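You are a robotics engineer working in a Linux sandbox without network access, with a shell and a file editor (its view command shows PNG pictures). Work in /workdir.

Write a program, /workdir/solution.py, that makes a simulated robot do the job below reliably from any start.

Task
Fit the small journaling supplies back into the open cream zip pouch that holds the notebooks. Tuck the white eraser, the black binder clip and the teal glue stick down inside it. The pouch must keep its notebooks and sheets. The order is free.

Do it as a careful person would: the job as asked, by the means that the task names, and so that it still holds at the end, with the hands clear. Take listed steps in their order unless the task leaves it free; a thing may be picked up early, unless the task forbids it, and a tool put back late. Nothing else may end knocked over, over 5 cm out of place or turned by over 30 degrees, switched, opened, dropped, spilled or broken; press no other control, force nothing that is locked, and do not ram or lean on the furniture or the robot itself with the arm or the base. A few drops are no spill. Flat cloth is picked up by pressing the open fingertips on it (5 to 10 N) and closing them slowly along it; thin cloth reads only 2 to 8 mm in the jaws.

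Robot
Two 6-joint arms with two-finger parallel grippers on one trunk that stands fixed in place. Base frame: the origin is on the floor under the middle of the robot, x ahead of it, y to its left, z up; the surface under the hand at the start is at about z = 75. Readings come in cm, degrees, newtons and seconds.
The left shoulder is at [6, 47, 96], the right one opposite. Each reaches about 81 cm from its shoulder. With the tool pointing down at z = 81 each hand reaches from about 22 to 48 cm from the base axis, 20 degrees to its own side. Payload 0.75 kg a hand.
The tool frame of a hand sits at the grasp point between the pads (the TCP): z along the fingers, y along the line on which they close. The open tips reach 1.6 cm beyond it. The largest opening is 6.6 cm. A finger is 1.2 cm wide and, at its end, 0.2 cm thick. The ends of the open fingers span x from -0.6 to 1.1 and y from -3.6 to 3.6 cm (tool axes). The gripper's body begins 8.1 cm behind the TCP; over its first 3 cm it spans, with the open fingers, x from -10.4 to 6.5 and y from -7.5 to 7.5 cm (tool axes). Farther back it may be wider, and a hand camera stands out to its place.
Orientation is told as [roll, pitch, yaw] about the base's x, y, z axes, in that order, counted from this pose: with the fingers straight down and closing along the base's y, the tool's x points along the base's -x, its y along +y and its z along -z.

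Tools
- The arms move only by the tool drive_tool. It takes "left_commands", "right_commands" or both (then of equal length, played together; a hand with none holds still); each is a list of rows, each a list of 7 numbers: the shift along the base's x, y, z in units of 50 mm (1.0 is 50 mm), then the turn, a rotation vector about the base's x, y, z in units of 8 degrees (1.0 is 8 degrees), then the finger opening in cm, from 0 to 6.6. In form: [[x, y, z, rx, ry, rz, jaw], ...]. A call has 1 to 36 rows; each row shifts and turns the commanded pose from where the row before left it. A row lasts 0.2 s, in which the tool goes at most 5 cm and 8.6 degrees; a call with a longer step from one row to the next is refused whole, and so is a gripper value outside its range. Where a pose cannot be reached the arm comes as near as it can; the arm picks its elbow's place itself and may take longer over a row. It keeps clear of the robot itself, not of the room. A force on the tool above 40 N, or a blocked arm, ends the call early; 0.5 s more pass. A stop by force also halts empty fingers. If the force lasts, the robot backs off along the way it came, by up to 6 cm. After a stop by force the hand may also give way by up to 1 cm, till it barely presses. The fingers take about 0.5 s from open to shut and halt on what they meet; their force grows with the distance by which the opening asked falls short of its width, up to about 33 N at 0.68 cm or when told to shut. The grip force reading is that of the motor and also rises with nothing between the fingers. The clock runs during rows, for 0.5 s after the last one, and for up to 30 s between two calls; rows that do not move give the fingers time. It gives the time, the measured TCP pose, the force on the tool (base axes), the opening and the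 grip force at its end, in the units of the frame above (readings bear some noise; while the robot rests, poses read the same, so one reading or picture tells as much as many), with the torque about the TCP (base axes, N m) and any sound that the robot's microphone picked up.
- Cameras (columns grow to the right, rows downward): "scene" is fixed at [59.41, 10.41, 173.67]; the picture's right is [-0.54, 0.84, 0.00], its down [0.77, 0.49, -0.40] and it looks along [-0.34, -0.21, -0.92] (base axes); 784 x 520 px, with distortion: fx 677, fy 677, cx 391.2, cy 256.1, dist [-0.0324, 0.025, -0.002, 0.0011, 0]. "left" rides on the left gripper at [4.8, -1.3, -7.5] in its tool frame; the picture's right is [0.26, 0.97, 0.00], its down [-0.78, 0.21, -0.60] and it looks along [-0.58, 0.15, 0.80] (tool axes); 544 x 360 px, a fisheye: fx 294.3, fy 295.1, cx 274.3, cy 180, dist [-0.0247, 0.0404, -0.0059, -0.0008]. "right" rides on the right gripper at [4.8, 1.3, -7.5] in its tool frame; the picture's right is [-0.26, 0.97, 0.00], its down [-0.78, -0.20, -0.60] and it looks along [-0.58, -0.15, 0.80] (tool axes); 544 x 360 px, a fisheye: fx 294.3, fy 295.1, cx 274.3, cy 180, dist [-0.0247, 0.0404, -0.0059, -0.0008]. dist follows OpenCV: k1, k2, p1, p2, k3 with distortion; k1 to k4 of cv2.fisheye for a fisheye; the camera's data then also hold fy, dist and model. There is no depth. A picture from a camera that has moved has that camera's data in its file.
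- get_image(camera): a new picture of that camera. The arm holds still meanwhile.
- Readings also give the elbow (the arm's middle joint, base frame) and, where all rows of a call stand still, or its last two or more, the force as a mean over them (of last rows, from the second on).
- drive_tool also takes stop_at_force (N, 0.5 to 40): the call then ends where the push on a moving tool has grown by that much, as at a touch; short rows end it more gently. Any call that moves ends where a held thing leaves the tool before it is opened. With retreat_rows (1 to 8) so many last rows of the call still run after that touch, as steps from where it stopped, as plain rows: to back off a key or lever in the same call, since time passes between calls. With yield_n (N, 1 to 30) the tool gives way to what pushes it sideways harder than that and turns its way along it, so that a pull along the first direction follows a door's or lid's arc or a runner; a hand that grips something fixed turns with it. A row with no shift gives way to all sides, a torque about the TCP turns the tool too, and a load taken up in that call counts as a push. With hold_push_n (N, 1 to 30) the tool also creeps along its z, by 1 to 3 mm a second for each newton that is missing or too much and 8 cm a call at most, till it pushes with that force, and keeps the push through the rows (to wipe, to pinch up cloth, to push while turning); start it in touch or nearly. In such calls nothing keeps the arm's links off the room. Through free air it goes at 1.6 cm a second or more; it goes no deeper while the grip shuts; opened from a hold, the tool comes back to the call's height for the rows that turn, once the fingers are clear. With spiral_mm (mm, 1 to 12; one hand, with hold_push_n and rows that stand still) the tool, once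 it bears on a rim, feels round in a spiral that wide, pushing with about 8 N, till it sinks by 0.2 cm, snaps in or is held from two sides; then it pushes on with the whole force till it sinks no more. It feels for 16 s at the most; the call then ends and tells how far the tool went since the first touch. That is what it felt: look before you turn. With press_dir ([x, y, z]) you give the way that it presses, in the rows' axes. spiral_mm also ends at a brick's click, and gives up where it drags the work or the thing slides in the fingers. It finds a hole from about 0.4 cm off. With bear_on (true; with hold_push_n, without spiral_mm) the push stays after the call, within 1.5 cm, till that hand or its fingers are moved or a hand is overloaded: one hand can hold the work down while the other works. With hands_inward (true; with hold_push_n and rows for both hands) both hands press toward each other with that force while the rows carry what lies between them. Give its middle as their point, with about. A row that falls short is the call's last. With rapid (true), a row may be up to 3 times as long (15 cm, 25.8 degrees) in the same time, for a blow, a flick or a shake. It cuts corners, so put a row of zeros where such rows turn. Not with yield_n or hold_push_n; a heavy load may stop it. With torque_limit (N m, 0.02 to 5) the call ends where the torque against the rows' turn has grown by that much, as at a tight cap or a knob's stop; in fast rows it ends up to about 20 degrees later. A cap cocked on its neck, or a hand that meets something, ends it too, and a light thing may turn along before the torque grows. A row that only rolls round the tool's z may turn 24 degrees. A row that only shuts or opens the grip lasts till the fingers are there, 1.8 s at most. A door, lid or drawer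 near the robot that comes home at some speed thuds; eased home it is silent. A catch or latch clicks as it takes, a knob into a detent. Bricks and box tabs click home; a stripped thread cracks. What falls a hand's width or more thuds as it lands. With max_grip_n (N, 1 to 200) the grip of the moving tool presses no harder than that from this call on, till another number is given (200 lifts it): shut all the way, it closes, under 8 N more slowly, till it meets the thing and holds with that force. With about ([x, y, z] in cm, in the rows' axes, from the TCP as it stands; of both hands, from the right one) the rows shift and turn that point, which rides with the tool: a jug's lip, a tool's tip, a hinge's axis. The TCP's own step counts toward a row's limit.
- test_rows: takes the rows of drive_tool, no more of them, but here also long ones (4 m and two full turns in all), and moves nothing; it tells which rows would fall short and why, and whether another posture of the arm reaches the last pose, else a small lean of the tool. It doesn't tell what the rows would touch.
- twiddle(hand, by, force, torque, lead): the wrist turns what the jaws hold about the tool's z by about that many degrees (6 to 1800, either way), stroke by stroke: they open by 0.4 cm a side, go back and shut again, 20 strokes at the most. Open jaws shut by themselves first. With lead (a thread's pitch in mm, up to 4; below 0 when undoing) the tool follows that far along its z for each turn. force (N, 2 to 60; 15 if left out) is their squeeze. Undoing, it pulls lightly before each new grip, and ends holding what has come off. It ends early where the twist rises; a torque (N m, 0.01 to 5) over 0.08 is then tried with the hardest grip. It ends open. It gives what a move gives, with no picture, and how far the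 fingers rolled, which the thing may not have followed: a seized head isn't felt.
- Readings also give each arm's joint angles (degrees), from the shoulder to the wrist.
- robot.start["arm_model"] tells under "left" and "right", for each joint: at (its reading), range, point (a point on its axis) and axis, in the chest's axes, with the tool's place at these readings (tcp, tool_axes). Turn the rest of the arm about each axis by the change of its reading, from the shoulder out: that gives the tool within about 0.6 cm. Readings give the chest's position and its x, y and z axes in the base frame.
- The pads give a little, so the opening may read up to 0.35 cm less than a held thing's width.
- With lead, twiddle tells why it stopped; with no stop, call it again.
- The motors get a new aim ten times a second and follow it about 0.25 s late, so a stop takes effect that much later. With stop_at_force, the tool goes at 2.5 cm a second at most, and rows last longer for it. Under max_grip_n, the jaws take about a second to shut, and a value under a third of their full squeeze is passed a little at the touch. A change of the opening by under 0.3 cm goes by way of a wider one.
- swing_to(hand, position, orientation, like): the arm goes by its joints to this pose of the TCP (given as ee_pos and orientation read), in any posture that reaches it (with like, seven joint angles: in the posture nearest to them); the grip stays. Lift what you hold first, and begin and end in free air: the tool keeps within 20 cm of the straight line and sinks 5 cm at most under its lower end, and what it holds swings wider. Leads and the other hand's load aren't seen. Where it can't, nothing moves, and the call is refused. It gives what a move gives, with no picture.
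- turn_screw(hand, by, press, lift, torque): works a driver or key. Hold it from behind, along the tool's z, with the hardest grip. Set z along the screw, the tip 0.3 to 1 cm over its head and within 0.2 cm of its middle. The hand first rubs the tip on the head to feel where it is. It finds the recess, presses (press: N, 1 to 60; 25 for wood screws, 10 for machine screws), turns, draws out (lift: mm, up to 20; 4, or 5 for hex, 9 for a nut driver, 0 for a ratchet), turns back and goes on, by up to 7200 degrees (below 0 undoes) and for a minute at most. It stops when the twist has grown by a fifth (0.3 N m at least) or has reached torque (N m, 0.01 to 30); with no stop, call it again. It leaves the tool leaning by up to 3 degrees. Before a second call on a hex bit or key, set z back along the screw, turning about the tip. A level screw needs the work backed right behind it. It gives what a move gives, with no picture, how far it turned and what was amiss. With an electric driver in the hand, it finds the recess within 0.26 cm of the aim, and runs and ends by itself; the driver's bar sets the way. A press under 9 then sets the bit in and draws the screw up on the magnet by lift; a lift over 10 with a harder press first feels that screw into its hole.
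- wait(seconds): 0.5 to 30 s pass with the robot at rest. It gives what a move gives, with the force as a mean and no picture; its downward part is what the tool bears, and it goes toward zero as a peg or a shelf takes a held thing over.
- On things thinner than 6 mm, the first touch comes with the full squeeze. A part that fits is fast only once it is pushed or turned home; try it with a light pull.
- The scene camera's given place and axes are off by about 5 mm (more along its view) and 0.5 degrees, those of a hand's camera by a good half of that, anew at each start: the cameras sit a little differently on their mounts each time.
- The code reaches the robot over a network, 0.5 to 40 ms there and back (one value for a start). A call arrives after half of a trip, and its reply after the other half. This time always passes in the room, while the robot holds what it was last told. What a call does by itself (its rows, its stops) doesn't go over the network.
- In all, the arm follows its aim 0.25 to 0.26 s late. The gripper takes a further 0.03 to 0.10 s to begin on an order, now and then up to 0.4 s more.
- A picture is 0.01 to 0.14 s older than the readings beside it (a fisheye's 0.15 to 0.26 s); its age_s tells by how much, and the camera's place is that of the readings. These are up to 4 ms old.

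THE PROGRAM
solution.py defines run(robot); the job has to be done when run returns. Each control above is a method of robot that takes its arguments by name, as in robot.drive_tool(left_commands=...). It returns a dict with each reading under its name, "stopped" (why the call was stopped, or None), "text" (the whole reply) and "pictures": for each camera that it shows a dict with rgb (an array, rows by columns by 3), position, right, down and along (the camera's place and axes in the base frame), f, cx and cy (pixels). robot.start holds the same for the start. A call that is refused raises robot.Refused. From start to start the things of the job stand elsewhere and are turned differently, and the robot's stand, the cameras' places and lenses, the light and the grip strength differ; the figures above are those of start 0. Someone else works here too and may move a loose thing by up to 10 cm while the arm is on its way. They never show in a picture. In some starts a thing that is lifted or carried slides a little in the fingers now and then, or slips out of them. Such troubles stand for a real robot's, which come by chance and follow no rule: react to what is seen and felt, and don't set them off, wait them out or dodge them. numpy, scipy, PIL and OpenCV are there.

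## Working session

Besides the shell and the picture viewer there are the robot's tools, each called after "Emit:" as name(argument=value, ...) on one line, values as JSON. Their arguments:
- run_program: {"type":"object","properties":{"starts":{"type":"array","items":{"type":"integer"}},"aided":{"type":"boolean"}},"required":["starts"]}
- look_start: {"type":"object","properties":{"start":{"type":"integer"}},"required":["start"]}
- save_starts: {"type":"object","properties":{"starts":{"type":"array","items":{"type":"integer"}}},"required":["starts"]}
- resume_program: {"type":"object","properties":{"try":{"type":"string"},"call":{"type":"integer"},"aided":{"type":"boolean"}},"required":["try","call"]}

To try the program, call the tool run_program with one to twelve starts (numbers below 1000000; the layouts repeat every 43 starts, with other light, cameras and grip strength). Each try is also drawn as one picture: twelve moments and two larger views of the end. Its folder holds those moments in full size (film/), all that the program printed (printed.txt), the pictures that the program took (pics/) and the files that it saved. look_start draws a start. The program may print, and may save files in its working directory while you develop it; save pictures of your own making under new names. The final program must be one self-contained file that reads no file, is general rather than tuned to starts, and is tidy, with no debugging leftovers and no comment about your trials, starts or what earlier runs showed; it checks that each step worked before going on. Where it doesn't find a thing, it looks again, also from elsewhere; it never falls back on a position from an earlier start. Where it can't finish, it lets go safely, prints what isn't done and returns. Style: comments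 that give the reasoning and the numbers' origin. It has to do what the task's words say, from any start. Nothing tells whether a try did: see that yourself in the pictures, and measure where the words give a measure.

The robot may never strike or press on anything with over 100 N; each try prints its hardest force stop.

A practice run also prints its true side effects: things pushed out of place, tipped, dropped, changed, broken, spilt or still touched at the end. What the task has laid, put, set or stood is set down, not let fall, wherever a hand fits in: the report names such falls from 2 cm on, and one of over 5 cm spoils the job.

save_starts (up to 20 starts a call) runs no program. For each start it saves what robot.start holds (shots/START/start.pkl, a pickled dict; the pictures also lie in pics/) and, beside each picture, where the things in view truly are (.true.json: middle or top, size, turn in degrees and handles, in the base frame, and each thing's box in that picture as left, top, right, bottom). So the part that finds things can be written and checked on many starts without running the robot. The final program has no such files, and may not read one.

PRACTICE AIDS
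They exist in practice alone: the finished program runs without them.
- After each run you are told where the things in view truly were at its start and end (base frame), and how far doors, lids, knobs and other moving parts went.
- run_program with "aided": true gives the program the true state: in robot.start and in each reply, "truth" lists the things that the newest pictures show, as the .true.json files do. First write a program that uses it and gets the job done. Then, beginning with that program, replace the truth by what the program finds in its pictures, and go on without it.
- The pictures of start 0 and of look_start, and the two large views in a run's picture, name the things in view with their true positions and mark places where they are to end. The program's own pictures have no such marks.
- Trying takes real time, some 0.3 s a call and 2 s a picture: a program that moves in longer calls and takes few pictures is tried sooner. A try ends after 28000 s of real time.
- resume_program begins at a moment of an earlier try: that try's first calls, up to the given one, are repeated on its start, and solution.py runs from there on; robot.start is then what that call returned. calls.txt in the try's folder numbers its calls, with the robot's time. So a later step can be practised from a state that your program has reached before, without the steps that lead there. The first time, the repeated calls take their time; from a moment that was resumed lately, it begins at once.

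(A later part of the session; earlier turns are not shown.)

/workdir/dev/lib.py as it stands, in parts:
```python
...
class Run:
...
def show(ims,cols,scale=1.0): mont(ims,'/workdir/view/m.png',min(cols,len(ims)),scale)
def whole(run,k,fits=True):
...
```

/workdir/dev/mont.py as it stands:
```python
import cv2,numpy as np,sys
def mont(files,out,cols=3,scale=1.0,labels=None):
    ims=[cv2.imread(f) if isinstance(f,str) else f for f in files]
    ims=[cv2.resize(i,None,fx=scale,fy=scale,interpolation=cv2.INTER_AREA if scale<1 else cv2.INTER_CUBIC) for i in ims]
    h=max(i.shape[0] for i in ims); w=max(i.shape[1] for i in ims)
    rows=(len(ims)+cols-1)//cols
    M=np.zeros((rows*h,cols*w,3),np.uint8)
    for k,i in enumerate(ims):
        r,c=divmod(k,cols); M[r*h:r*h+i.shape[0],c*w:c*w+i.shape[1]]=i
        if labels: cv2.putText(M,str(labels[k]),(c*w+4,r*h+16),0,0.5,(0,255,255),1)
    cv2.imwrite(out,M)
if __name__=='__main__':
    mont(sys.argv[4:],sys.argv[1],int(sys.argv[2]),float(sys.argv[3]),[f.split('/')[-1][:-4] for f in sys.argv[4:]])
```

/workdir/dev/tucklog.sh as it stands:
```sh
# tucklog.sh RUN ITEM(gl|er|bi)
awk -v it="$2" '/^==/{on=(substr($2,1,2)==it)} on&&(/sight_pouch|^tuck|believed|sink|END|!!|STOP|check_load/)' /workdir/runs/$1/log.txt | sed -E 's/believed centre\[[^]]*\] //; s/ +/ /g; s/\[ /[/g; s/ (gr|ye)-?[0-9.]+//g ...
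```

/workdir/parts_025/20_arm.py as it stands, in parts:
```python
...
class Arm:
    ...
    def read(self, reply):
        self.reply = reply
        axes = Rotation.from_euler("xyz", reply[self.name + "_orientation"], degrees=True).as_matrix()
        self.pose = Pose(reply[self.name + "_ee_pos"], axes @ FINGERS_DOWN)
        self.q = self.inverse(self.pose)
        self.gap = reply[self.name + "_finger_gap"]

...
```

Emit:
run_program(starts=[21,29,32,38,25,33,36,30], aided=true)

```text
start 21: the program ran to its end; ended at 1248 s after 816 calls; force stops 0; side effects: none; picture: runs/026_start21/film.png
truly, at the start (base frame, cm): glue stick middle [37.3, 15.2, 79.8], turned 60.0 degrees; canvas zip pouch middle [67.1, -5.5, 80.8]; eraser middle [32.3, -14.4, 75.6], turned 112.0 degrees; binder clip middle [24.8, -28.6, 75.8], turned 118.0 degrees; pen middle [56.0, -32.1, 76.0], turned -142.0 degrees; mesh pen pouch middle [58.2, -33.5, 76.5]; pink sticker book cover middle [59.4, -28.4, 75.5], turned to -0.0 degrees (shut 0.0, open 180.0); brush pen middle [58.7, -32.7, 76.1], turned 43.0 degrees; pink sticker book middle [59.3, -28.3, 75.2], turned -45.0 degrees; highlighter middle [60.9, -33.7, 76.5], turned 43.0 degrees; pen middle [61.2, -36.0, 76.1], turned -137.0 degrees; sticker sheet middle [66.3, -7.9, 80.7], its own corners [[60.5, -7.3, 75.1], [72.0, -8.9, 75.1], [72.1, -8.5, 86.2], [60.6, -7.0, 86.2]], 10% lying open; kraft card middle [66.6, -8.2, 80.7], its own corners [[62.2, -7.8, 75.1], [71.1, -8.9, 75.1], [71.1, -8.5, 86.3], [62.2, -7.4, 86.3]], 12% lying open; sticker sheet middle [66.3, -7.8, 80.5], its own corners [[60.2, -7.1, 75.1], [72.3, -8.7, 75.1], [72.4, -8.5, 85.9], [60.3, -6.9, 85.9]], 10% lying open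; grey notebook middle [67.0, -7.0, 80.2], turned 83.0 degrees; page flag dispenser middle [64.4, -33.3, 75.3], turned -45.0 degrees
truly, at the end (base frame, cm): glue stick middle [58.8, -4.9, 81.0], turned 78.0 degrees; canvas zip pouch middle [66.8, -6.1, 80.6]; binder clip middle [63.5, -9.8, 79.8], turned 57.0 degrees
truly, parts that move: pink sticker book cover turns from 0 (shut) to 180 (open) degrees: -0 at the start, -0 to -0 on the way, -0 at the end; white memo book cover turns from 0 (shut) to 180 (open) degrees: -0 at the start, -0 to -0 on the way, -0 at the end; yellow notebook cover turns from 0 (shut) to 180 (open) degrees: 0 at the start, 0 to 0.3 on the way, -0 at the end; grey notebook cover turns from 0 (shut) to 180 (open) degrees: -0 at the start, -0 to -0 on the way, -0 at the end; zip pull turns from 0 (shut) to 25 (open) degrees: -5.5 at the start, -5.5 to 25 on the way, 25 at the end; lobster clasp turns from 0 (shut) to 110 (open) degrees: -1.4 at the start, -24.6 to -1.4 on the way, -19.7 at the end; key ring turns from 0 (shut) to 120 (open) degrees: -3.5 at the start, -31.9 to -3.5 on the way, -31.9 at the end; black sticker album cover turns from 0 (shut) to 180 (open) degrees: -0 at the start, -0 to -0 on the way, -0 at the end
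eraser: the pouch does not show clearly
eraser: the pouch does not show clearly
eraser: the pouch does not show clearly
eraser: it slipped out of the fingers
eraser: the pouch does not show clearly
eraser: the pouch does not show clearly
binder clip: it may lie the other way round
binder clip: the pouch does not show clearly
binder clip: the pouch does not show clearly
binder clip: it went down outside the pouch
binder clip: it is not to be seen
binder clip: it is not to be seen
binder clip: it is not to be seen
binder clip: it is not to be seen
Not in the pouch: binder clip.

start 29: the program ran to its end; ended at 1245 s after 940 calls; force stops 2, the hardest at 47 N; side effects: kraft card was pushed out of place; picture: runs/026_start29/film.png
truly, at the start (base frame, cm): glue stick middle [30.6, 19.3, 79.8], turned 56.0 degrees; canvas zip pouch middle [67.1, -5.5, 80.8]; eraser middle [32.9, -11.4, 75.6], turned -108.0 degrees; binder clip middle [26.5, -22.4, 75.8], turned -142.0 degrees; pen middle [56.0, -32.1, 76.0], turned -142.0 degrees; pink sticker book cover middle [59.4, -28.4, 75.5], turned to -0.0 degrees (shut 0.0, open 180.0); pink sticker book middle [59.3, -28.3, 75.2], turned -45.0 degrees; mesh pen pouch middle [58.2, -33.5, 76.5]; brush pen middle [58.7, -32.7, 76.1], turned 43.0 degrees; sticker sheet middle [66.3, -8.0, 80.7], its own corners [[60.5, -7.3, 75.1], [72.0, -8.9, 75.1], [72.1, -8.5, 86.2], [60.6, -7.0, 86.2]], 10% lying open; sticker sheet middle [66.3, -7.8, 80.5], its own corners [[60.2, -7.1, 75.1], [72.3, -8.7, 75.1], [72.4, -8.5, 85.9], [60.3, -6.9, 85.9]], 10% lying open; kraft card middle [66.6, -8.2, 80.7], its own corners [[62.2, -7.8, 75.1], [71.1, -8.9, 75.1], [71.1, -8.5, 86.3], [62.2, -7.4, 86.3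]], 12% lying open; grey notebook middle [67.0, -7.0, 80.2], turned 83.0 degrees
truly, at the end (base frame, cm): glue stick middle [58.6, -5.9, 80.7], turned 137.0 degrees; canvas zip pouch middle [66.6, -7.2, 80.3]; eraser middle [68.9, -9.9, 77.5], turned -8.0 degrees; binder clip middle [62.9, -10.0, 81.4], turned 134.0 degrees
truly, parts that move: pink sticker book cover turns from 0 (shut) to 180 (open) degrees: -0 at the start, -0 to -0 on the way, -0 at the end; white memo book cover turns from 0 (shut) to 180 (open) degrees: -0 at the start, -0 to -0 on the way, -0 at the end; yellow notebook cover turns from 0 (shut) to 180 (open) degrees: 0 at the start, 0 to 0 on the way, -0 at the end; zip pull turns from 0 (shut) to 25 (open) degrees: -5.5 at the start, -5.5 to 25 on the way, 24.2 at the end; lobster clasp turns from 0 (shut) to 110 (open) degrees: -1.4 at the start, -35.7 to -1.4 on the way, -35.7 at the end; acrylic charm turns from 0 (shut) to 120 (open) degrees: -6.6 at the start, -82.9 to -6.6 on the way, -82.9 at the end; key ring turns from 0 (shut) to 120 (open) degrees: -3.5 at the start, -49.1 to -3.4 on the way, -49.1 at the end; grey notebook cover turns from 0 (shut) to 180 (open) degrees: -0 at the start, -0 to -0 on the way, -0 at the end
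glue stick: its cap does not show in the pouch
glue stick: it is no longer where it was
glue stick: it slipped out of the fingers
eraser: the pouch does not show clearly
eraser: the pouch does not show clearly
eraser: the pouch does not show clearly
eraser: the pouch does not show clearly
eraser: it slipped out of the fingers
binder clip: the pouch does not show clearly
binder clip: the pouch does not show clearly
eraser: it slipped out of the fingers
eraser: it is no longer where it was
eraser: the fingers met something
All three are in the pouch.

start 32: the program ran to its end; ended at 839 s after 650 calls; force stops 0; side effects: none; picture: runs/026_start32/film.png
truly, at the start (base frame, cm): glue stick middle [44.9, -1.5, 79.8], turned -78.0 degrees; canvas zip pouch middle [67.1, -5.5, 80.8]; eraser middle [46.0, -8.8, 75.6], turned -175.0 degrees; binder clip middle [31.2, -23.1, 75.8], turned 178.0 degrees
truly, at the end (base frame, cm): glue stick middle [59.1, -5.2, 80.7], turned -35.0 degrees; canvas zip pouch middle [67.2, -6.2, 80.5]; eraser middle [68.2, -8.8, 79.5], turned -178.0 degrees; binder clip middle [64.0, -8.5, 77.0], turned 162.0 degrees
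truly, parts that move: grey notebook cover turns from 0 (shut) to 180 (open) degrees: -0 at the start, -0 to -0 on the way, -0 at the end; white memo book cover turns from 0 (shut) to 180 (open) degrees: -0 at the start, -0 to -0 on the way, -0 at the end; black sticker album cover turns from 0 (shut) to 180 (open) degrees: -0 at the start, -0 to -0 on the way, -0 at the end; yellow notebook cover turns from 0 (shut) to 180 (open) degrees: 0 at the start, 0 to 0 on the way, -0 at the end; zip pull turns from 0 (shut) to 25 (open) degrees: -5.5 at the start, -5.5 to 25 on the way, 25 at the end; pink sticker book cover turns from 0 (shut) to 180 (open) degrees: -0 at the start, -0 to -0 on the way, -0 at the end; key ring turns from 0 (shut) to 120 (open) degrees: -3.5 at the start, -34.7 to -3.5 on the way, -34.4 at the end; lobster clasp turns from 0 (shut) to 110 (open) degrees: -1.4 at the start, -25.2 to -1.4 on the way, -25.2 at the end
eraser: the pouch does not show clearly
eraser: the pouch does not show clearly
eraser: the pouch does not show clearly
eraser: the pouch does not show clearly
eraser: the pouch does not show clearly
eraser: the pouch does not show clearly
eraser: it is no longer where it was
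eraser: the pouch does not show clearly
eraser: the pouch does not show clearly
eraser: the pouch does not show clearly
All three are in the pouch.

start 38: the program ran to its end; ended at 785 s after 658 calls; force stops 0; side effects: none; picture: runs/026_start38/film.png
truly, at the start (base frame, cm): glue stick middle [46.1, 30.2, 79.8], turned -106.0 degrees; canvas zip pouch middle [67.1, -5.5, 80.8]; eraser middle [47.2, 13.6, 75.6], turned -5.0 degrees; binder clip middle [30.9, -9.1, 75.8], turned 9.0 degrees
truly, at the end (base frame, cm): glue stick middle [58.9, -4.6, 80.9], turned -91.0 degrees; canvas zip pouch middle [67.1, -5.8, 80.6]; binder clip middle [63.1, -8.3, 85.7], turned -163.0 degrees
truly, parts that move: yellow notebook cover turns from 0 (shut) to 180 (open) degrees: 0 at the start, 0 to 0 on the way, -0 at the end; zip pull turns from 0 (shut) to 25 (open) degrees: -5.5 at the start, -5.5 to 25 on the way, 25 at the end; lobster clasp turns from 0 (shut) to 110 (open) degrees: -1.4 at the start, -20.6 to -1.4 on the way, -16.5 at the end; pink sticker book cover turns from 0 (shut) to 180 (open) degrees: -0 at the start, -0 to -0 on the way, -0 at the end; white memo book cover turns from 0 (shut) to 180 (open) degrees: -0 at the start, -0 to -0 on the way, -0 at the end; key ring turns from 0 (shut) to 120 (open) degrees: -3.5 at the start, -30.1 to -3.5 on the way, -29.4 at the end; acrylic charm turns from 0 (shut) to 120 (open) degrees: -6.6 at the start, -94.2 to -6.6 on the way, -94.2 at the end; grey notebook cover turns from 0 (shut) to 180 (open) degrees: -0 at the start, -0 to -0 on the way, -0 at the end
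eraser: it is no longer where it was
eraser: it slipped out of the fingers
binder clip: the notebooks are not where they seemed
binder clip: the notebooks are not where they seemed
binder clip: the notebooks are not where they seemed
binder clip: the notebooks are not where they seemed
binder clip: the pouch does not show clearly
binder clip: the notebooks are not where they seemed
binder clip: the notebooks are not where they seemed
All three are in the pouch.

start 25: the program ran to its end; ended at 743 s after 648 calls; force stops 0; side effects: none; picture: runs/026_start25/film.png
truly, at the start (base frame, cm): glue stick middle [31.1, 30.0, 79.8], turned 138.0 degrees; canvas zip pouch middle [62.1, 4.5, 80.8]; eraser middle [46.7, 18.6, 75.6], turned -79.0 degrees; binder clip middle [25.5, 8.2, 75.8], turned -179.0 degrees; sticker sheet middle [61.3, 2.0, 80.7], its own corners [[55.5, 2.7, 75.1], [67.0, 1.1, 75.1], [67.1, 1.5, 86.2], [55.6, 3.0, 86.2]], 10% lying open; sticker sheet middle [61.3, 2.2, 80.5], its own corners [[55.2, 2.9, 75.1], [67.3, 1.3, 75.1], [67.4, 1.5, 85.9], [55.3, 3.1, 85.9]], 10% lying open; pen middle [51.0, -22.1, 76.0], turned -142.0 degrees; kraft card middle [61.6, 1.8, 80.7], its own corners [[57.2, 2.2, 75.1], [66.1, 1.1, 75.1], [66.1, 1.5, 86.3], [57.2, 2.6, 86.3]], 12% lying open; pink sticker book cover middle [54.4, -18.4, 75.5], turned to -0.0 degrees (shut 0.0, open 180.0); grey notebook middle [62.0, 3.0, 80.2], turned 83.0 degrees; pink sticker book middle [54.3, -18.3, 75.2], turned -45.0 degrees; grey notebook cover middle [62.2, 3.8, 80.3], turned to -0.0 degrees (shut 0.0, open 180.0); yellow notebook middle [62.7, 4.4, 80.8], turned 82.0 degrees; yellow notebook cover middle [62.8, 5.1, 80.7], turned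 to 0.0 degrees (shut 0.0, open 180.0); mesh pen pouch middle [53.2, -23.5, 76.5]; brush pen middle [53.7, -22.7, 76.1], turned 43.0 degrees
truly, at the end (base frame, cm): glue stick middle [53.8, 5.3, 80.9], turned 34.0 degrees; canvas zip pouch middle [61.9, 4.5, 80.6]; binder clip middle [58.8, 2.4, 83.9], turned -8.0 degrees
truly, parts that move: pink sticker book cover turns from 0 (shut) to 180 (open) degrees: -0 at the start, -0 to -0 on the way, -0 at the end; grey notebook cover turns from 0 (shut) to 180 (open) degrees: -0 at the start, -0 to -0 on the way, -0 at the end; yellow notebook cover turns from 0 (shut) to 180 (open) degrees: 0 at the start, 0 to 0 on the way, -0 at the end; white memo book cover turns from 0 (shut) to 180 (open) degrees: -0 at the start, -0 to -0 on the way, -0 at the end; zip pull turns from 0 (shut) to 25 (open) degrees: -5.5 at the start, -5.5 to 25 on the way, 25 at the end; key ring turns from 0 (shut) to 120 (open) degrees: -3.5 at the start, -29.6 to -3.5 on the way, -16.4 at the end; black sticker album cover turns from 0 (shut) to 180 (open) degrees: -0 at the start, -0 to -0 on the way, -0 at the end; lobster clasp turns from 0 (shut) to 110 (open) degrees: -6.8 at the start, -6.9 to -6.8 on the way, -6.8 at the end
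eraser: it slipped out of the fingers
eraser: the grip is not sound
eraser: it slipped out of the fingers
binder clip: the notebooks are not where they seemed
binder clip: the notebooks are not where they seemed
binder clip: the notebooks are not where they seemed
binder clip: the notebooks are not where they seemed
binder clip: the notebooks are not where they seemed
binder clip: the notebooks are not where they seemed
All three are in the pouch.

start 33: the program ran to its end; ended at 755 s after 563 calls; force stops 1, the hardest at 40 N; side effects: none; picture: runs/026_start33/film.png
truly, at the start (base frame, cm): glue stick middle [49.3, 8.5, 79.8], turned -167.0 degrees; canvas zip pouch middle [67.1, -15.5, 80.8]; eraser middle [32.5, -3.9, 75.6], turned -86.0 degrees; binder clip middle [30.6, -16.7, 75.8], turned -89.0 degrees; pen middle [56.0, -42.1, 76.0], turned -142.0 degrees; pink sticker book cover middle [59.4, -38.4, 75.5], turned to -0.0 degrees (shut 0.0, open 180.0); pink sticker book middle [59.3, -38.3, 75.2], turned -45.0 degrees; mesh pen pouch middle [58.2, -43.5, 76.5]; brush pen middle [58.7, -42.7, 76.1], turned 43.0 degrees; grey notebook middle [67.0, -17.0, 80.2], turned 83.0 degrees; grey notebook cover middle [67.1, -16.2, 80.3], turned to -0.0 degrees (shut 0.0, open 180.0); highlighter middle [60.9, -43.7, 76.5], turned 43.0 degrees; yellow notebook middle [67.7, -15.6, 80.8], turned 82.0 degrees; yellow notebook cover middle [67.8, -14.9, 80.7], turned to 0.0 degrees (shut 0.0, open 180.0); white memo book middle [67.9, -14.0, 80.3], turned -90.0 degrees; white memo book cover middle [68.0, -13.3, 80.4], turned to -0.0 degrees (shut 0.0, open 180.0)
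truly, at the end (base frame, cm): glue stick middle [58.8, -15.1, 80.7], turned -168.0 degrees; canvas zip pouch middle [66.9, -16.0, 80.5]; eraser middle [69.3, -19.0, 79.3], turned -10.0 degrees; binder clip middle [62.5, -18.6, 77.8], turned 160.0 degrees
truly, parts that move: pink sticker book cover turns from 0 (shut) to 180 (open) degrees: -0 at the start, -0 to -0 on the way, -0 at the end; grey notebook cover turns from 0 (shut) to 180 (open) degrees: -0 at the start, -0 to -0 on the way, -0 at the end; yellow notebook cover turns from 0 (shut) to 180 (open) degrees: 0 at the start, 0 to 0 on the way, -0 at the end; white memo book cover turns from 0 (shut) to 180 (open) degrees: -0 at the start, -0 to -0 on the way, -0 at the end; zip pull turns from 0 (shut) to 25 (open) degrees: -5.5 at the start, -5.5 to 25 on the way, 25 at the end; lobster clasp turns from 0 (shut) to 110 (open) degrees: -1.4 at the start, -20.4 to -1.4 on the way, -19.3 at the end; key ring turns from 0 (shut) to 120 (open) degrees: -3.5 at the start, -33.8 to -3.5 on the way, -33.8 at the end; black sticker album cover turns from 0 (shut) to 180 (open) degrees: -0 at the start, -0 to -0 on the way, -0 at the end
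glue stick: it slipped out of the fingers
eraser: the grip is not sound
eraser: the pouch does not show clearly
eraser: the pouch does not show clearly
eraser: it slipped out of the fingers
eraser: it slipped out of the fingers
eraser: the pouch does not show clearly
All three are in the pouch.

start 36: the program ran to its end; ended at 326 s after 279 calls; force stops 0; side effects: none; picture: runs/026_start36/film.png
truly, at the start (base frame, cm): glue stick middle [47.5, 27.8, 79.8], turned -164.0 degrees; canvas zip pouch middle [62.1, 4.5, 80.8]; eraser middle [39.5, 15.0, 75.6], turned -111.0 degrees; binder clip middle [27.5, -4.5, 75.8], turned 172.0 degrees; pen middle [51.0, -22.1, 76.0], turned -142.0 degrees; sticker sheet middle [61.3, 2.1, 80.7], its own corners [[55.5, 2.7, 75.1], [67.0, 1.1, 75.1], [67.1, 1.5, 86.2], [55.6, 3.0, 86.2]], 10% lying open; pink sticker book cover middle [54.4, -18.4, 75.5], turned to -0.0 degrees (shut 0.0, open 180.0); sticker sheet middle [61.3, 2.2, 80.5], its own corners [[55.2, 2.9, 75.1], [67.3, 1.3, 75.1], [67.4, 1.5, 85.9], [55.3, 3.1, 85.9]], 10% lying open; kraft card middle [61.6, 1.8, 80.7], its own corners [[57.2, 2.2, 75.1], [66.1, 1.1, 75.1], [66.1, 1.5, 86.3], [57.2, 2.6, 86.3]], 12% lying open; pink sticker book middle [54.3, -18.3, 75.2], turned -45.0 degrees
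truly, at the end (base frame, cm): glue stick middle [53.9, 5.3, 80.7], turned 103.0 degrees; canvas zip pouch middle [61.9, 4.1, 80.6]; eraser middle [63.2, 1.5, 78.8], turned 156.0 degrees; binder clip middle [59.1, 2.2, 77.2], turned -5.0 degrees
truly, parts that move: pink sticker book cover turns from 0 (shut) to 180 (open) degrees: -0 at the start, -0 to -0 on the way, -0 at the end; black sticker album cover turns from 0 (shut) to 180 (open) degrees: -0 at the start, -0 to -0 on the way, -0 at the end; white memo book cover turns from 0 (shut) to 180 (open) degrees: -0 at the start, -0 to -0 on the way, -0 at the end; yellow notebook cover turns from 0 (shut) to 180 (open) degrees: 0 at the start, 0 to 0 on the way, -0 at the end; grey notebook cover turns from 0 (shut) to 180 (open) degrees: -0 at the start, -0 to -0 on the way, -0 at the end; zip pull turns from 0 (shut) to 25 (open) degrees: -5.5 at the start, -5.5 to 25 on the way, 25 at the end; key ring turns from 0 (shut) to 120 (open) degrees: -3.5 at the start, -27 to -3.5 on the way, -25.1 at the end
All three are in the pouch.

start 30: the program ran to its end; ended at 1053 s after 697 calls; force stops 0; side effects: none; picture: runs/026_start30/film.png
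truly, at the start (base frame, cm): glue stick middle [51.5, 23.2, 79.8], turned -30.0 degrees; canvas zip pouch middle [62.1, -0.5, 80.8]; eraser middle [26.2, 8.4, 75.6], turned 34.0 degrees; binder clip middle [25.2, -9.6, 75.8], turned 72.0 degrees; pen middle [51.0, -27.1, 76.0], turned -142.0 degrees; sticker sheet middle [61.3, -3.0, 80.7], its own corners [[55.5, -2.3, 75.1], [67.0, -3.9, 75.1], [67.1, -3.5, 86.2], [55.6, -2.0, 86.2]], 10% lying open; sticker sheet middle [61.3, -2.8, 80.5], its own corners [[55.2, -2.1, 75.1], [67.3, -3.7, 75.1], [67.4, -3.5, 85.9], [55.3, -1.9, 85.9]], 10% lying open; kraft card middle [61.6, -3.2, 80.7], its own corners [[57.2, -2.8, 75.1], [66.1, -3.9, 75.1], [66.1, -3.5, 86.3], [57.2, -2.4, 86.3]], 12% lying open; pink sticker book cover middle [54.4, -23.4, 75.5], turned to -0.0 degrees (shut 0.0, open 180.0); pink sticker book middle [54.3, -23.3, 75.2], turned -45.0 degrees; grey notebook middle [62.0, -2.0, 80.2], turned 83.0 degrees; grey notebook cover middle [62.2, -1.2, 80.3], turned to -0.0 degrees (shut 0.0, open 180.0); yellow notebook middle [62.7, -0.6, 80.8], turned 82.0 degrees; mesh pen pouch middle [53.2, -28.5, 76.5]; yellow notebook cover middle [62.8, 0.1, 80.7], turned to 0.0 degrees (shut 0.0, open 180.0); brush pen middle [53.7, -27.7, 76.1], turned 43.0 degrees
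truly, at the end (base frame, cm): glue stick middle [54.0, -0.5, 80.7], turned -103.0 degrees; canvas zip pouch middle [62.0, -1.4, 80.5]; eraser middle [31.0, 14.5, 78.1], turned 114.0 degrees; binder clip middle [60.0, -3.9, 78.0], turned 173.0 degrees
truly, parts that move: pink sticker book cover turns from 0 (shut) to 180 (open) degrees: -0 at the start, -0 to -0 on the way, -0 at the end; grey notebook cover turns from 0 (shut) to 180 (open) degrees: -0 at the start, -0 to -0 on the way, -0 at the end; yellow notebook cover turns from 0 (shut) to 180 (open) degrees: 0 at the start, 0 to 0.1 on the way, -0 at the end; white memo book cover turns from 0 (shut) to 180 (open) degrees: -0 at the start, -0 to -0 on the way, -0 at the end; zip pull turns from 0 (shut) to 25 (open) degrees: -5.5 at the start, -5.5 to 25 on the way, 18.8 at the end; key ring turns from 0 (shut) to 120 (open) degrees: -3.5 at the start, -26.7 to 3.9 on the way, -7.6 at the end; black sticker album cover turns from 0 (shut) to 180 (open) degrees: -0 at the start, -0 to -0 on the way, -0 at the end; lobster clasp turns from 0 (shut) to 110 (open) degrees: -17.7 at the start, -17.7 to 3.2 on the way, -7.7 at the end
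eraser: it slipped out of the fingers
eraser: it slipped out of the fingers
eraser: it is not to be seen
eraser: it is not to be seen
binder clip: it may lie the other way round
binder clip: the notebooks are not where they seemed
binder clip: the notebooks are not where they seemed
binder clip: the notebooks are not where they seemed
binder clip: the notebooks are not where they seemed
binder clip: the notebooks are not where they seemed
eraser: it is not to be seen
eraser: it is not to be seen
Not in the pouch: eraser.
```

```bash
cd /workdir; sed -n '/== eraser/,$p' runs/026_start32/log.txt | grep -v "cand\|believed" | cut -c1-130 | head -50; echo; sh dev/tucklog.sh 026_start25 bi | cut -c1-150 | head -40
```

```text
== eraser t=91.9
  069_scene find_pouch ca q0.49 r0.00 v1.00 d[ 0.1  0.  -0. ] w[0. 0. 0.]
  069_scene sharpened er q0.32 r-0.15 v1.00 d[-0.5 -1.6 -0. ] w[0. 0. 3.]
  located [ 45.8 -10.   75.6] -176
take right hd4 tilt38 open6.0 cost0.0 comfort35 q[ 56.  40.  99. -64.  33. 105.]
  075_right take er q0.70 r0.66 v1.00 d[-1.3  0.   0.7] w[ 2. -1. -1.]
  077_right take er q0.71 r0.62 v1.00 d[-0.  -0.1 -0.1] w[1. 0. 0.]
  079_right take er q0.64 r0.55 v1.00 d[-0.  -0.2  0.1] w[0. 1. 0.]
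   sink True
  taken gap 2.1 foot[-4.2  0.   4.3] tilt53
  091_right sight_pouch ca q0.63 r0.00 v0.60 d[-0.5  0.9 -0.9] w[ 1. -0.  0.]
  093_right sight_pouch ca q0.46 r0.00 v1.00 d[-0.5 -0.2  0.6] w[ 1. -1.  0.]
  095_right check_load foot[-4.3  0.   4.5] tilt54 lean-0
  095_right sight_pouch ca q0.25 r0.00 v0.23 d[-0.1 -0.8 -0.2] w[0. 0. 1.]
  096_scene find_pouch ca q0.36 r0.00 v1.00 d[ 0.  -0.1  0. ] w[0. 0. 1.]
  100_right sight_pouch ca q0.64 r0.00 v0.58 d[-0.8  0.8 -0.6] w[ 1. -0.  1.]
  102_right sight_pouch ca q0.44 r0.00 v1.00 d[-0.2  0.1  0.6] w[-0. -1.  1.]
  104_right check_load foot[-4.4  0.   4.5] tilt54 lean-0
  104_right sight_pouch ca q0.29 r0.00 v0.20 d[-0.4 -0.7 -0.2] w[-0.  1.  0.]
  105_scene find_pouch ca q0.38 r0.00 v1.00 d[-0. -0. -0.] w[-0.  0.  0.]
  109_right sight_pouch ca q0.66 r0.00 v0.50 d[-1.2  0.5 -0.4] w[ 0. -1.  1.]
  111_right sight_pouch ca q0.46 r0.00 v1.00 d[0.1 0.1 0.6] w[0. 0. 1.]
  113_right check_load foot[-4.4  0.   4.6] tilt54 lean-0
  113_right sight_pouch ca q0.27 r0.00 v0.20 d[-0.4 -0.5 -0.3] w[-0.  1. -0.]
  114_scene find_pouch ca q0.41 r0.00 v1.00 d[0.1 0.1 0. ] w[-0.  0. -1.]
  118_right sight_pouch ca q0.66 r0.00 v0.52 d[-1.2  0.5 -0.4] w[ 0. -1.  1.]
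  120_right sight_pouch ca q0.46 r0.00 v1.00 d[-0.1  0.   0.6] w[0. 1. 1.]
  122_right check_load foot[-4.4  0.   4.6] tilt53 lean-0
  122_right sight_pouch ca q0.25 r0.00 v0.19 d[-0.3 -0.5 -0.5] w[ 0.  0. -0.]
  123_scene find_pouch ca q0.40 r0.00 v1.00 d[-0.1 -0.1 -0. ] w[ 0. -0. -0.]
!! eraser: the pouch does not show clearly
  127_right sight_pouch ca q0.66 r0.00 v0.52 d[-1.1  0.6 -0.5] w[ 0. -1.  2.]
  129_right sight_pouch ca q0.46 r0.00 v1.00 d[-0.1 -0.1  0.8] w[-0. -0. -1.]
  131_right check_load foot[-4.4  0.1  4.6] tilt54 lean-0
  131_right sight_pouch ca q0.25 r0.00 v0.20 d[-0.1 -0.5 -0.3] w[ 0.  0. -1.]
  132_scene find_pouch ca q0.41 r0.00 v1.00 d[-0. -0.  0.] w[-0.  0.  0.]
  136_right sight_pouch ca q0.64 r0.00 v0.54 d[-1.   0.5 -0.3] w[ 1. -1.  1.]
  138_right sight_pouch ca q0.45 r0.00 v1.00 d[-0.   0.2  0.4] w[-0.  0.  0.]
  140_right check_load foot[-4.4  0.   4.6] tilt54 lean0
  140_right sight_pouch ca q0.25 r0.00 v0.19 d[-0.4 -0.7 -0.2] w[-0.  0. -0.]
  141_scene find_pouch ca q0.39 r0.00 v1.00 d[ 0.1  0.  -0. ] w[ 0.  0. -0.]
  145_right sight_pouch ca q0.64 r0.00 v0.51 d[-1.2  0.4 -0.4] w[ 0. -1.  1.]
  147_right sight_pouch ca q0.46 r0.00 v1.00 d[-0.2 -0.2  0.4] w[-2.  0. -1.]
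  149_right check_load foot[-4.4  0.1  4.6] tilt54 lean0
  149_right sight_pouch ca q0.25 r0.00 v0.19 d[-0.3 -0.4  0.3] w[ 0. -0. -1.]
  150_scene find_pouch ca q0.41 r0.00 v1.00 d[-0.1 -0.2 -0. ] w[-0.  0.  1.]
  154_right sight_pouch ca q0.63 r0.00 v0.54 d[-1.2  0.5 -0.3] w[-0.  0.  1.]
  156_right sight_pouch ca q0.45 r0.00 v1.00 d[ 0.1 -0.   0.8] w[ 0. -1. -0.]
  158_right check_load foot[-4.4  0.1  4.6] tilt54 lean0
  158_right sight_pouch ca q0.26 r0.00 v0.19 d[-0.5 -0.2 -0.5] w[-0.  1. -1.]

FREE> 303_left sight_pouch ca q0.62 r0.00 v0.71 d[0.4 0.5 0.6] w[0. -2. -0.]
 305_left sight_pouch ca q0.59 r0.00 v1.00 d[-0.3 0.1 0.1] w[1. -0. -0.]
 307_left check_load foot[-2.7 0.1 3.9] tilt50 lean0
 307_left sight_pouch ca q0.48 r0.00 v0.28 d[0. 0.1 -0. ] w[-0. -0. -0.]
tuck left q[29. 38. 74. 61. 41. 75.] tilt50 foot[-2.7 0.1 3.9]
 foot[-4.7 -0.6 89.1] | bi[-6. -1.2 91.1] t100 [88.0, 94.2] kr-3.4
 foot[-1.2 -1.1 88.1] | bi[-2.5 -1.7 90.1] t100 [87.0, 93.2] kr-3.4
FREE> foot[-1.9 -0.8 83.4] | bi[-2.9 -1.5 85.4] t101 [82.4, 88.5] kr-3.2
!! binder clip: the notebooks are not where they seemed
 343_left sight_pouch ca q0.63 r0.00 v0.72 d[0.1 0.7 0.8] w[1. -2. -1.]
 345_left sight_pouch ca q0.61 r0.00 v1.00 d[-0.2 0.1 0.1] w[2. -2. 1.]
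 347_left check_load foot[-2.6 0.1 4. ] tilt49 lean0
 347_left sight_pouch ca q0.50 r0.00 v0.30 d[0.2 -0.1 -0.1] w[-0. -1. -0.]
tuck left q[29. 37. 75. 60. 41. 75.] tilt49 foot[-2.6 0.1 4. ]
 foot[-4.7 0. 89.3] | bi[-6.1 -0.6 91.3] t102 [88.2, 94.4] kr-3.4
 foot[-1.1 -1.1 88.2] | bi[-2.4 -1.7 90.2] t103 [87.1, 93.3] kr-3.4
FREE> foot[-1.8 -1. 83.7] | bi[-2.9 -1.6 85.7] t101 [82.6, 88.8] kr-3.2
!! binder clip: the notebooks are not where they seemed
 383_left sight_pouch ca q0.61 r0.00 v0.70 d[-0. 0.9 0.9] w[1. -2. -1.]
 385_left sight_pouch ca q0.59 r0.00 v1.00 d[-0.2 0.3 0.1] w[2. -1. 0.]
 387_left check_load foot[-2.7 0.1 4.1] tilt48 lean0
 387_left sight_pouch ca q0.46 r0.00 v0.27 d[-0.2 -0.3 0.3] w[1. 0. -2.]
tuck left q[28. 37. 73. 58. 42. 78.] tilt48 foot[-2.7 0.1 4.1]
 foot[-3.8 0.3 89. ] | bi[-5.7 0. 91.8] t99 [88.7, 94.9] kr-3.2
 foot[-1.2 -1.2 88.2] | bi[-3. -1.5 91.1] t99 [88.0, 94.2] kr-3.2
FREE> foot[-1.8 -1.1 83.5] | bi[-3.6 -1.5 86.3] t98 [83.3, 89.4] kr-3.1
!! binder clip: the notebooks are not where they seemed
 423_left sight_pouch ca q0.62 r0.00 v0.73 d[-0. 0.8 0.9] w[3. -3. 0.]
 425_left sight_pouch ca q0.61 r0.00 v1.00 d[-0.1 0.1 0. ] w[0. -0. 0.]
 427_left check_load foot[-2.7 0.1 4.1] tilt48 lean0
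 427_left sight_pouch ca q0.51 r0.00 v0.30 d[0.5 -0. -0.1] w[-0. -0. -1.]
tuck left q[29. 37. 74. 58. 41. 77.] tilt48 foot[-2.7 0.1 4.1]
 foot[-4.9 0. 89.4] | bi[-5.9 -0.4 91.5] t99 [88.4, 94.6] kr-3.1
 foot[-1.2 -1.3 88.2] | bi[-2.2 -1.6 90.4] t99 [87.3, 93.5] kr-3.1
FREE> foot[-1.7 -1. 83.7] | bi[-2.8 -1.3 85.8] t97 [82.8, 88.9] kr-3.0
!! binder clip: the notebooks are not where they seemed
 465_left sight_pouch ca q0.63 r0.00 v0.73 d[0.1 1. 0.8] w[1. -2. -1.]
 467_left sight_pouch ca q0.62 r0.00 v1.00 d[-0.2 0.1 0.2] w[2. -1. -0.]
 469_left check_load foot[-2.7 0.1 4.2] tilt48 lean0
 469_left sight_pouch ca q0.53 r0.00 v0.29 d[0.6 -0.2 -0.4] w[-0. 1. -1.]
```

```bash
cd /workdir && for r in 25 38 30 36 33 21; do echo "== $r"; grep "believed.*| bi" runs/026_start$r/log.txt | cut -c1-190 | sed 's/believed centre\[[^]]*\]//' | awk 'NR<=4 || 0' ; done; cat > /tmp/v.py <<'EOF'
exec(open('/workdir/dev/lib.py').read())
ims=[]
for n,ks in (('026_start32',['091_right','093_right','095_right']),('026_start25',['303_left','305_left','307_left'])):
    run=Run(n)
    for k in ks: ims.append(whole(run,k))
show(ims,3,1.2)
EOF
python /tmp/v.py
```

```text
== 25
    foot[-4.7 -0.6 89.1] | bi[-6.  -1.2 91.1] t100 [88.0, 94.2] kr-3.4 gr-1.4 ye0.1
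    foot[-1.2 -1.1 88.1] | bi[-2.5 -1.7 90.1] t100 [87.0, 93.2] kr-3.4 gr-1.4 ye0.1
    foot[-1.9 -0.8 83.4] | bi[-2.9 -1.5 85.4] t101 [82.4, 88.5] kr-3.2 gr-1.1 ye0.4
    foot[-4.7  0.  89.3] | bi[-6.1 -0.6 91.3] t102 [88.2, 94.4] kr-3.4 gr-1.4 ye0.1
== 38
    foot[-4.6  0.2 89. ] | bi[-6.5 -1.5 91.9] t84 [88.8, 95.0] kr-3.8 gr-1.5 ye-0.1
    foot[-1.2 -1.1 88.2] | bi[-2.9 -2.5 91.1] t84 [88.0, 94.2] kr-3.8 gr-1.5 ye-0.1
    foot[-1.8 -1.6 83.7] | bi[-3.3 -3.  86.7] t82 [83.6, 89.7] kr-3.7 gr-1.4 ye0.0
    foot[-4.7 -0.2 88.6] | bi[-6.3 -1.6 91.5] t83 [88.4, 94.7] kr-3.7 gr-1.4 ye0.0
== 30
    foot[-4.4 -0.4 89.6] | bi[-4.8  0.5 90.9] t82 [87.7, 94.0] gr-1.4 ye0.0
    foot[-1.1 -1.3 88.1] | bi[-1.4 -0.5 89.3] t82 [86.2, 92.5] gr-1.4 ye0.0
    foot[-1.2 -1.5 87.4] | bi[-1.5 -0.7 88.7] t81 [85.6, 91.8] gr-1.6 ye-0.1
    foot[-4.3 -0.2 89.5] | bi[-5.3  1.  90.2] t83 [87.1, 93.3] gr-1.5 ye0.0
== 36
    foot[-4.7  0.  89.6] | bi[-5.5  0.2 91.6] t88 [88.6, 94.7] kr-3.4 gr-1.4 ye0.0
    foot[-1.3 -1.2 88.2] | bi[-2.1 -1.1 90.3] t88 [87.3, 93.3] kr-3.4 gr-1.4 ye0.0
    foot[-1.6 -1.2 86. ] | bi[-2.3 -1.1 88.1] t87 [85.1, 91.2] kr-3.3 gr-1.3 ye0.1
    foot[-1.7 -1.1 86.1] | bi[-2.4 -1.  88.3] t87 [85.3, 91.3] kr-3.3 gr-1.4 ye0.0
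== 33
    foot[-4.8  0.  88.5] | bi[-5.8 -0.9 91.1] t84 [88.1, 94.2] gr-1.6 ye-0.1
    foot[-1.2 -1.3 88.2] | bi[-2.2 -2.1 90.9] t84 [87.8, 93.9] gr-1.6 ye-0.1
    foot[-1.6 -1.6 85.5] | bi[-2.5 -2.4 88.2] t82 [85.1, 91.2] gr-1.6 ye-0.2
    foot[-1.6 -1.6 85.9] | bi[-2.5 -2.4 88.6] t83 [85.6, 91.7] gr-1.6 ye-0.1
== 21
    foot[-4.3 -0.5 88.4] | bi[-6.  -1.3 91.9] t80 [88.8, 95.0] kr-2.7 gr-1.6 ye-0.1
    foot[-1.3 -1.3 88. ] | bi[-3.  -2.1 91.5] t80 [88.4, 94.6] kr-2.7 gr-1.6 ye-0.1
    foot[-1.6 -1.5 84.6] | bi[-3.1 -2.3 88.2] t79 [85.1, 91.3] kr-2.7 gr-1.6 ye-0.2
    foot[-1.6 -1.6 85. ] | bi[-3.2 -2.4 88.5] t78 [85.4, 91.6] kr-2.7 gr-1.6 ye-0.1
```

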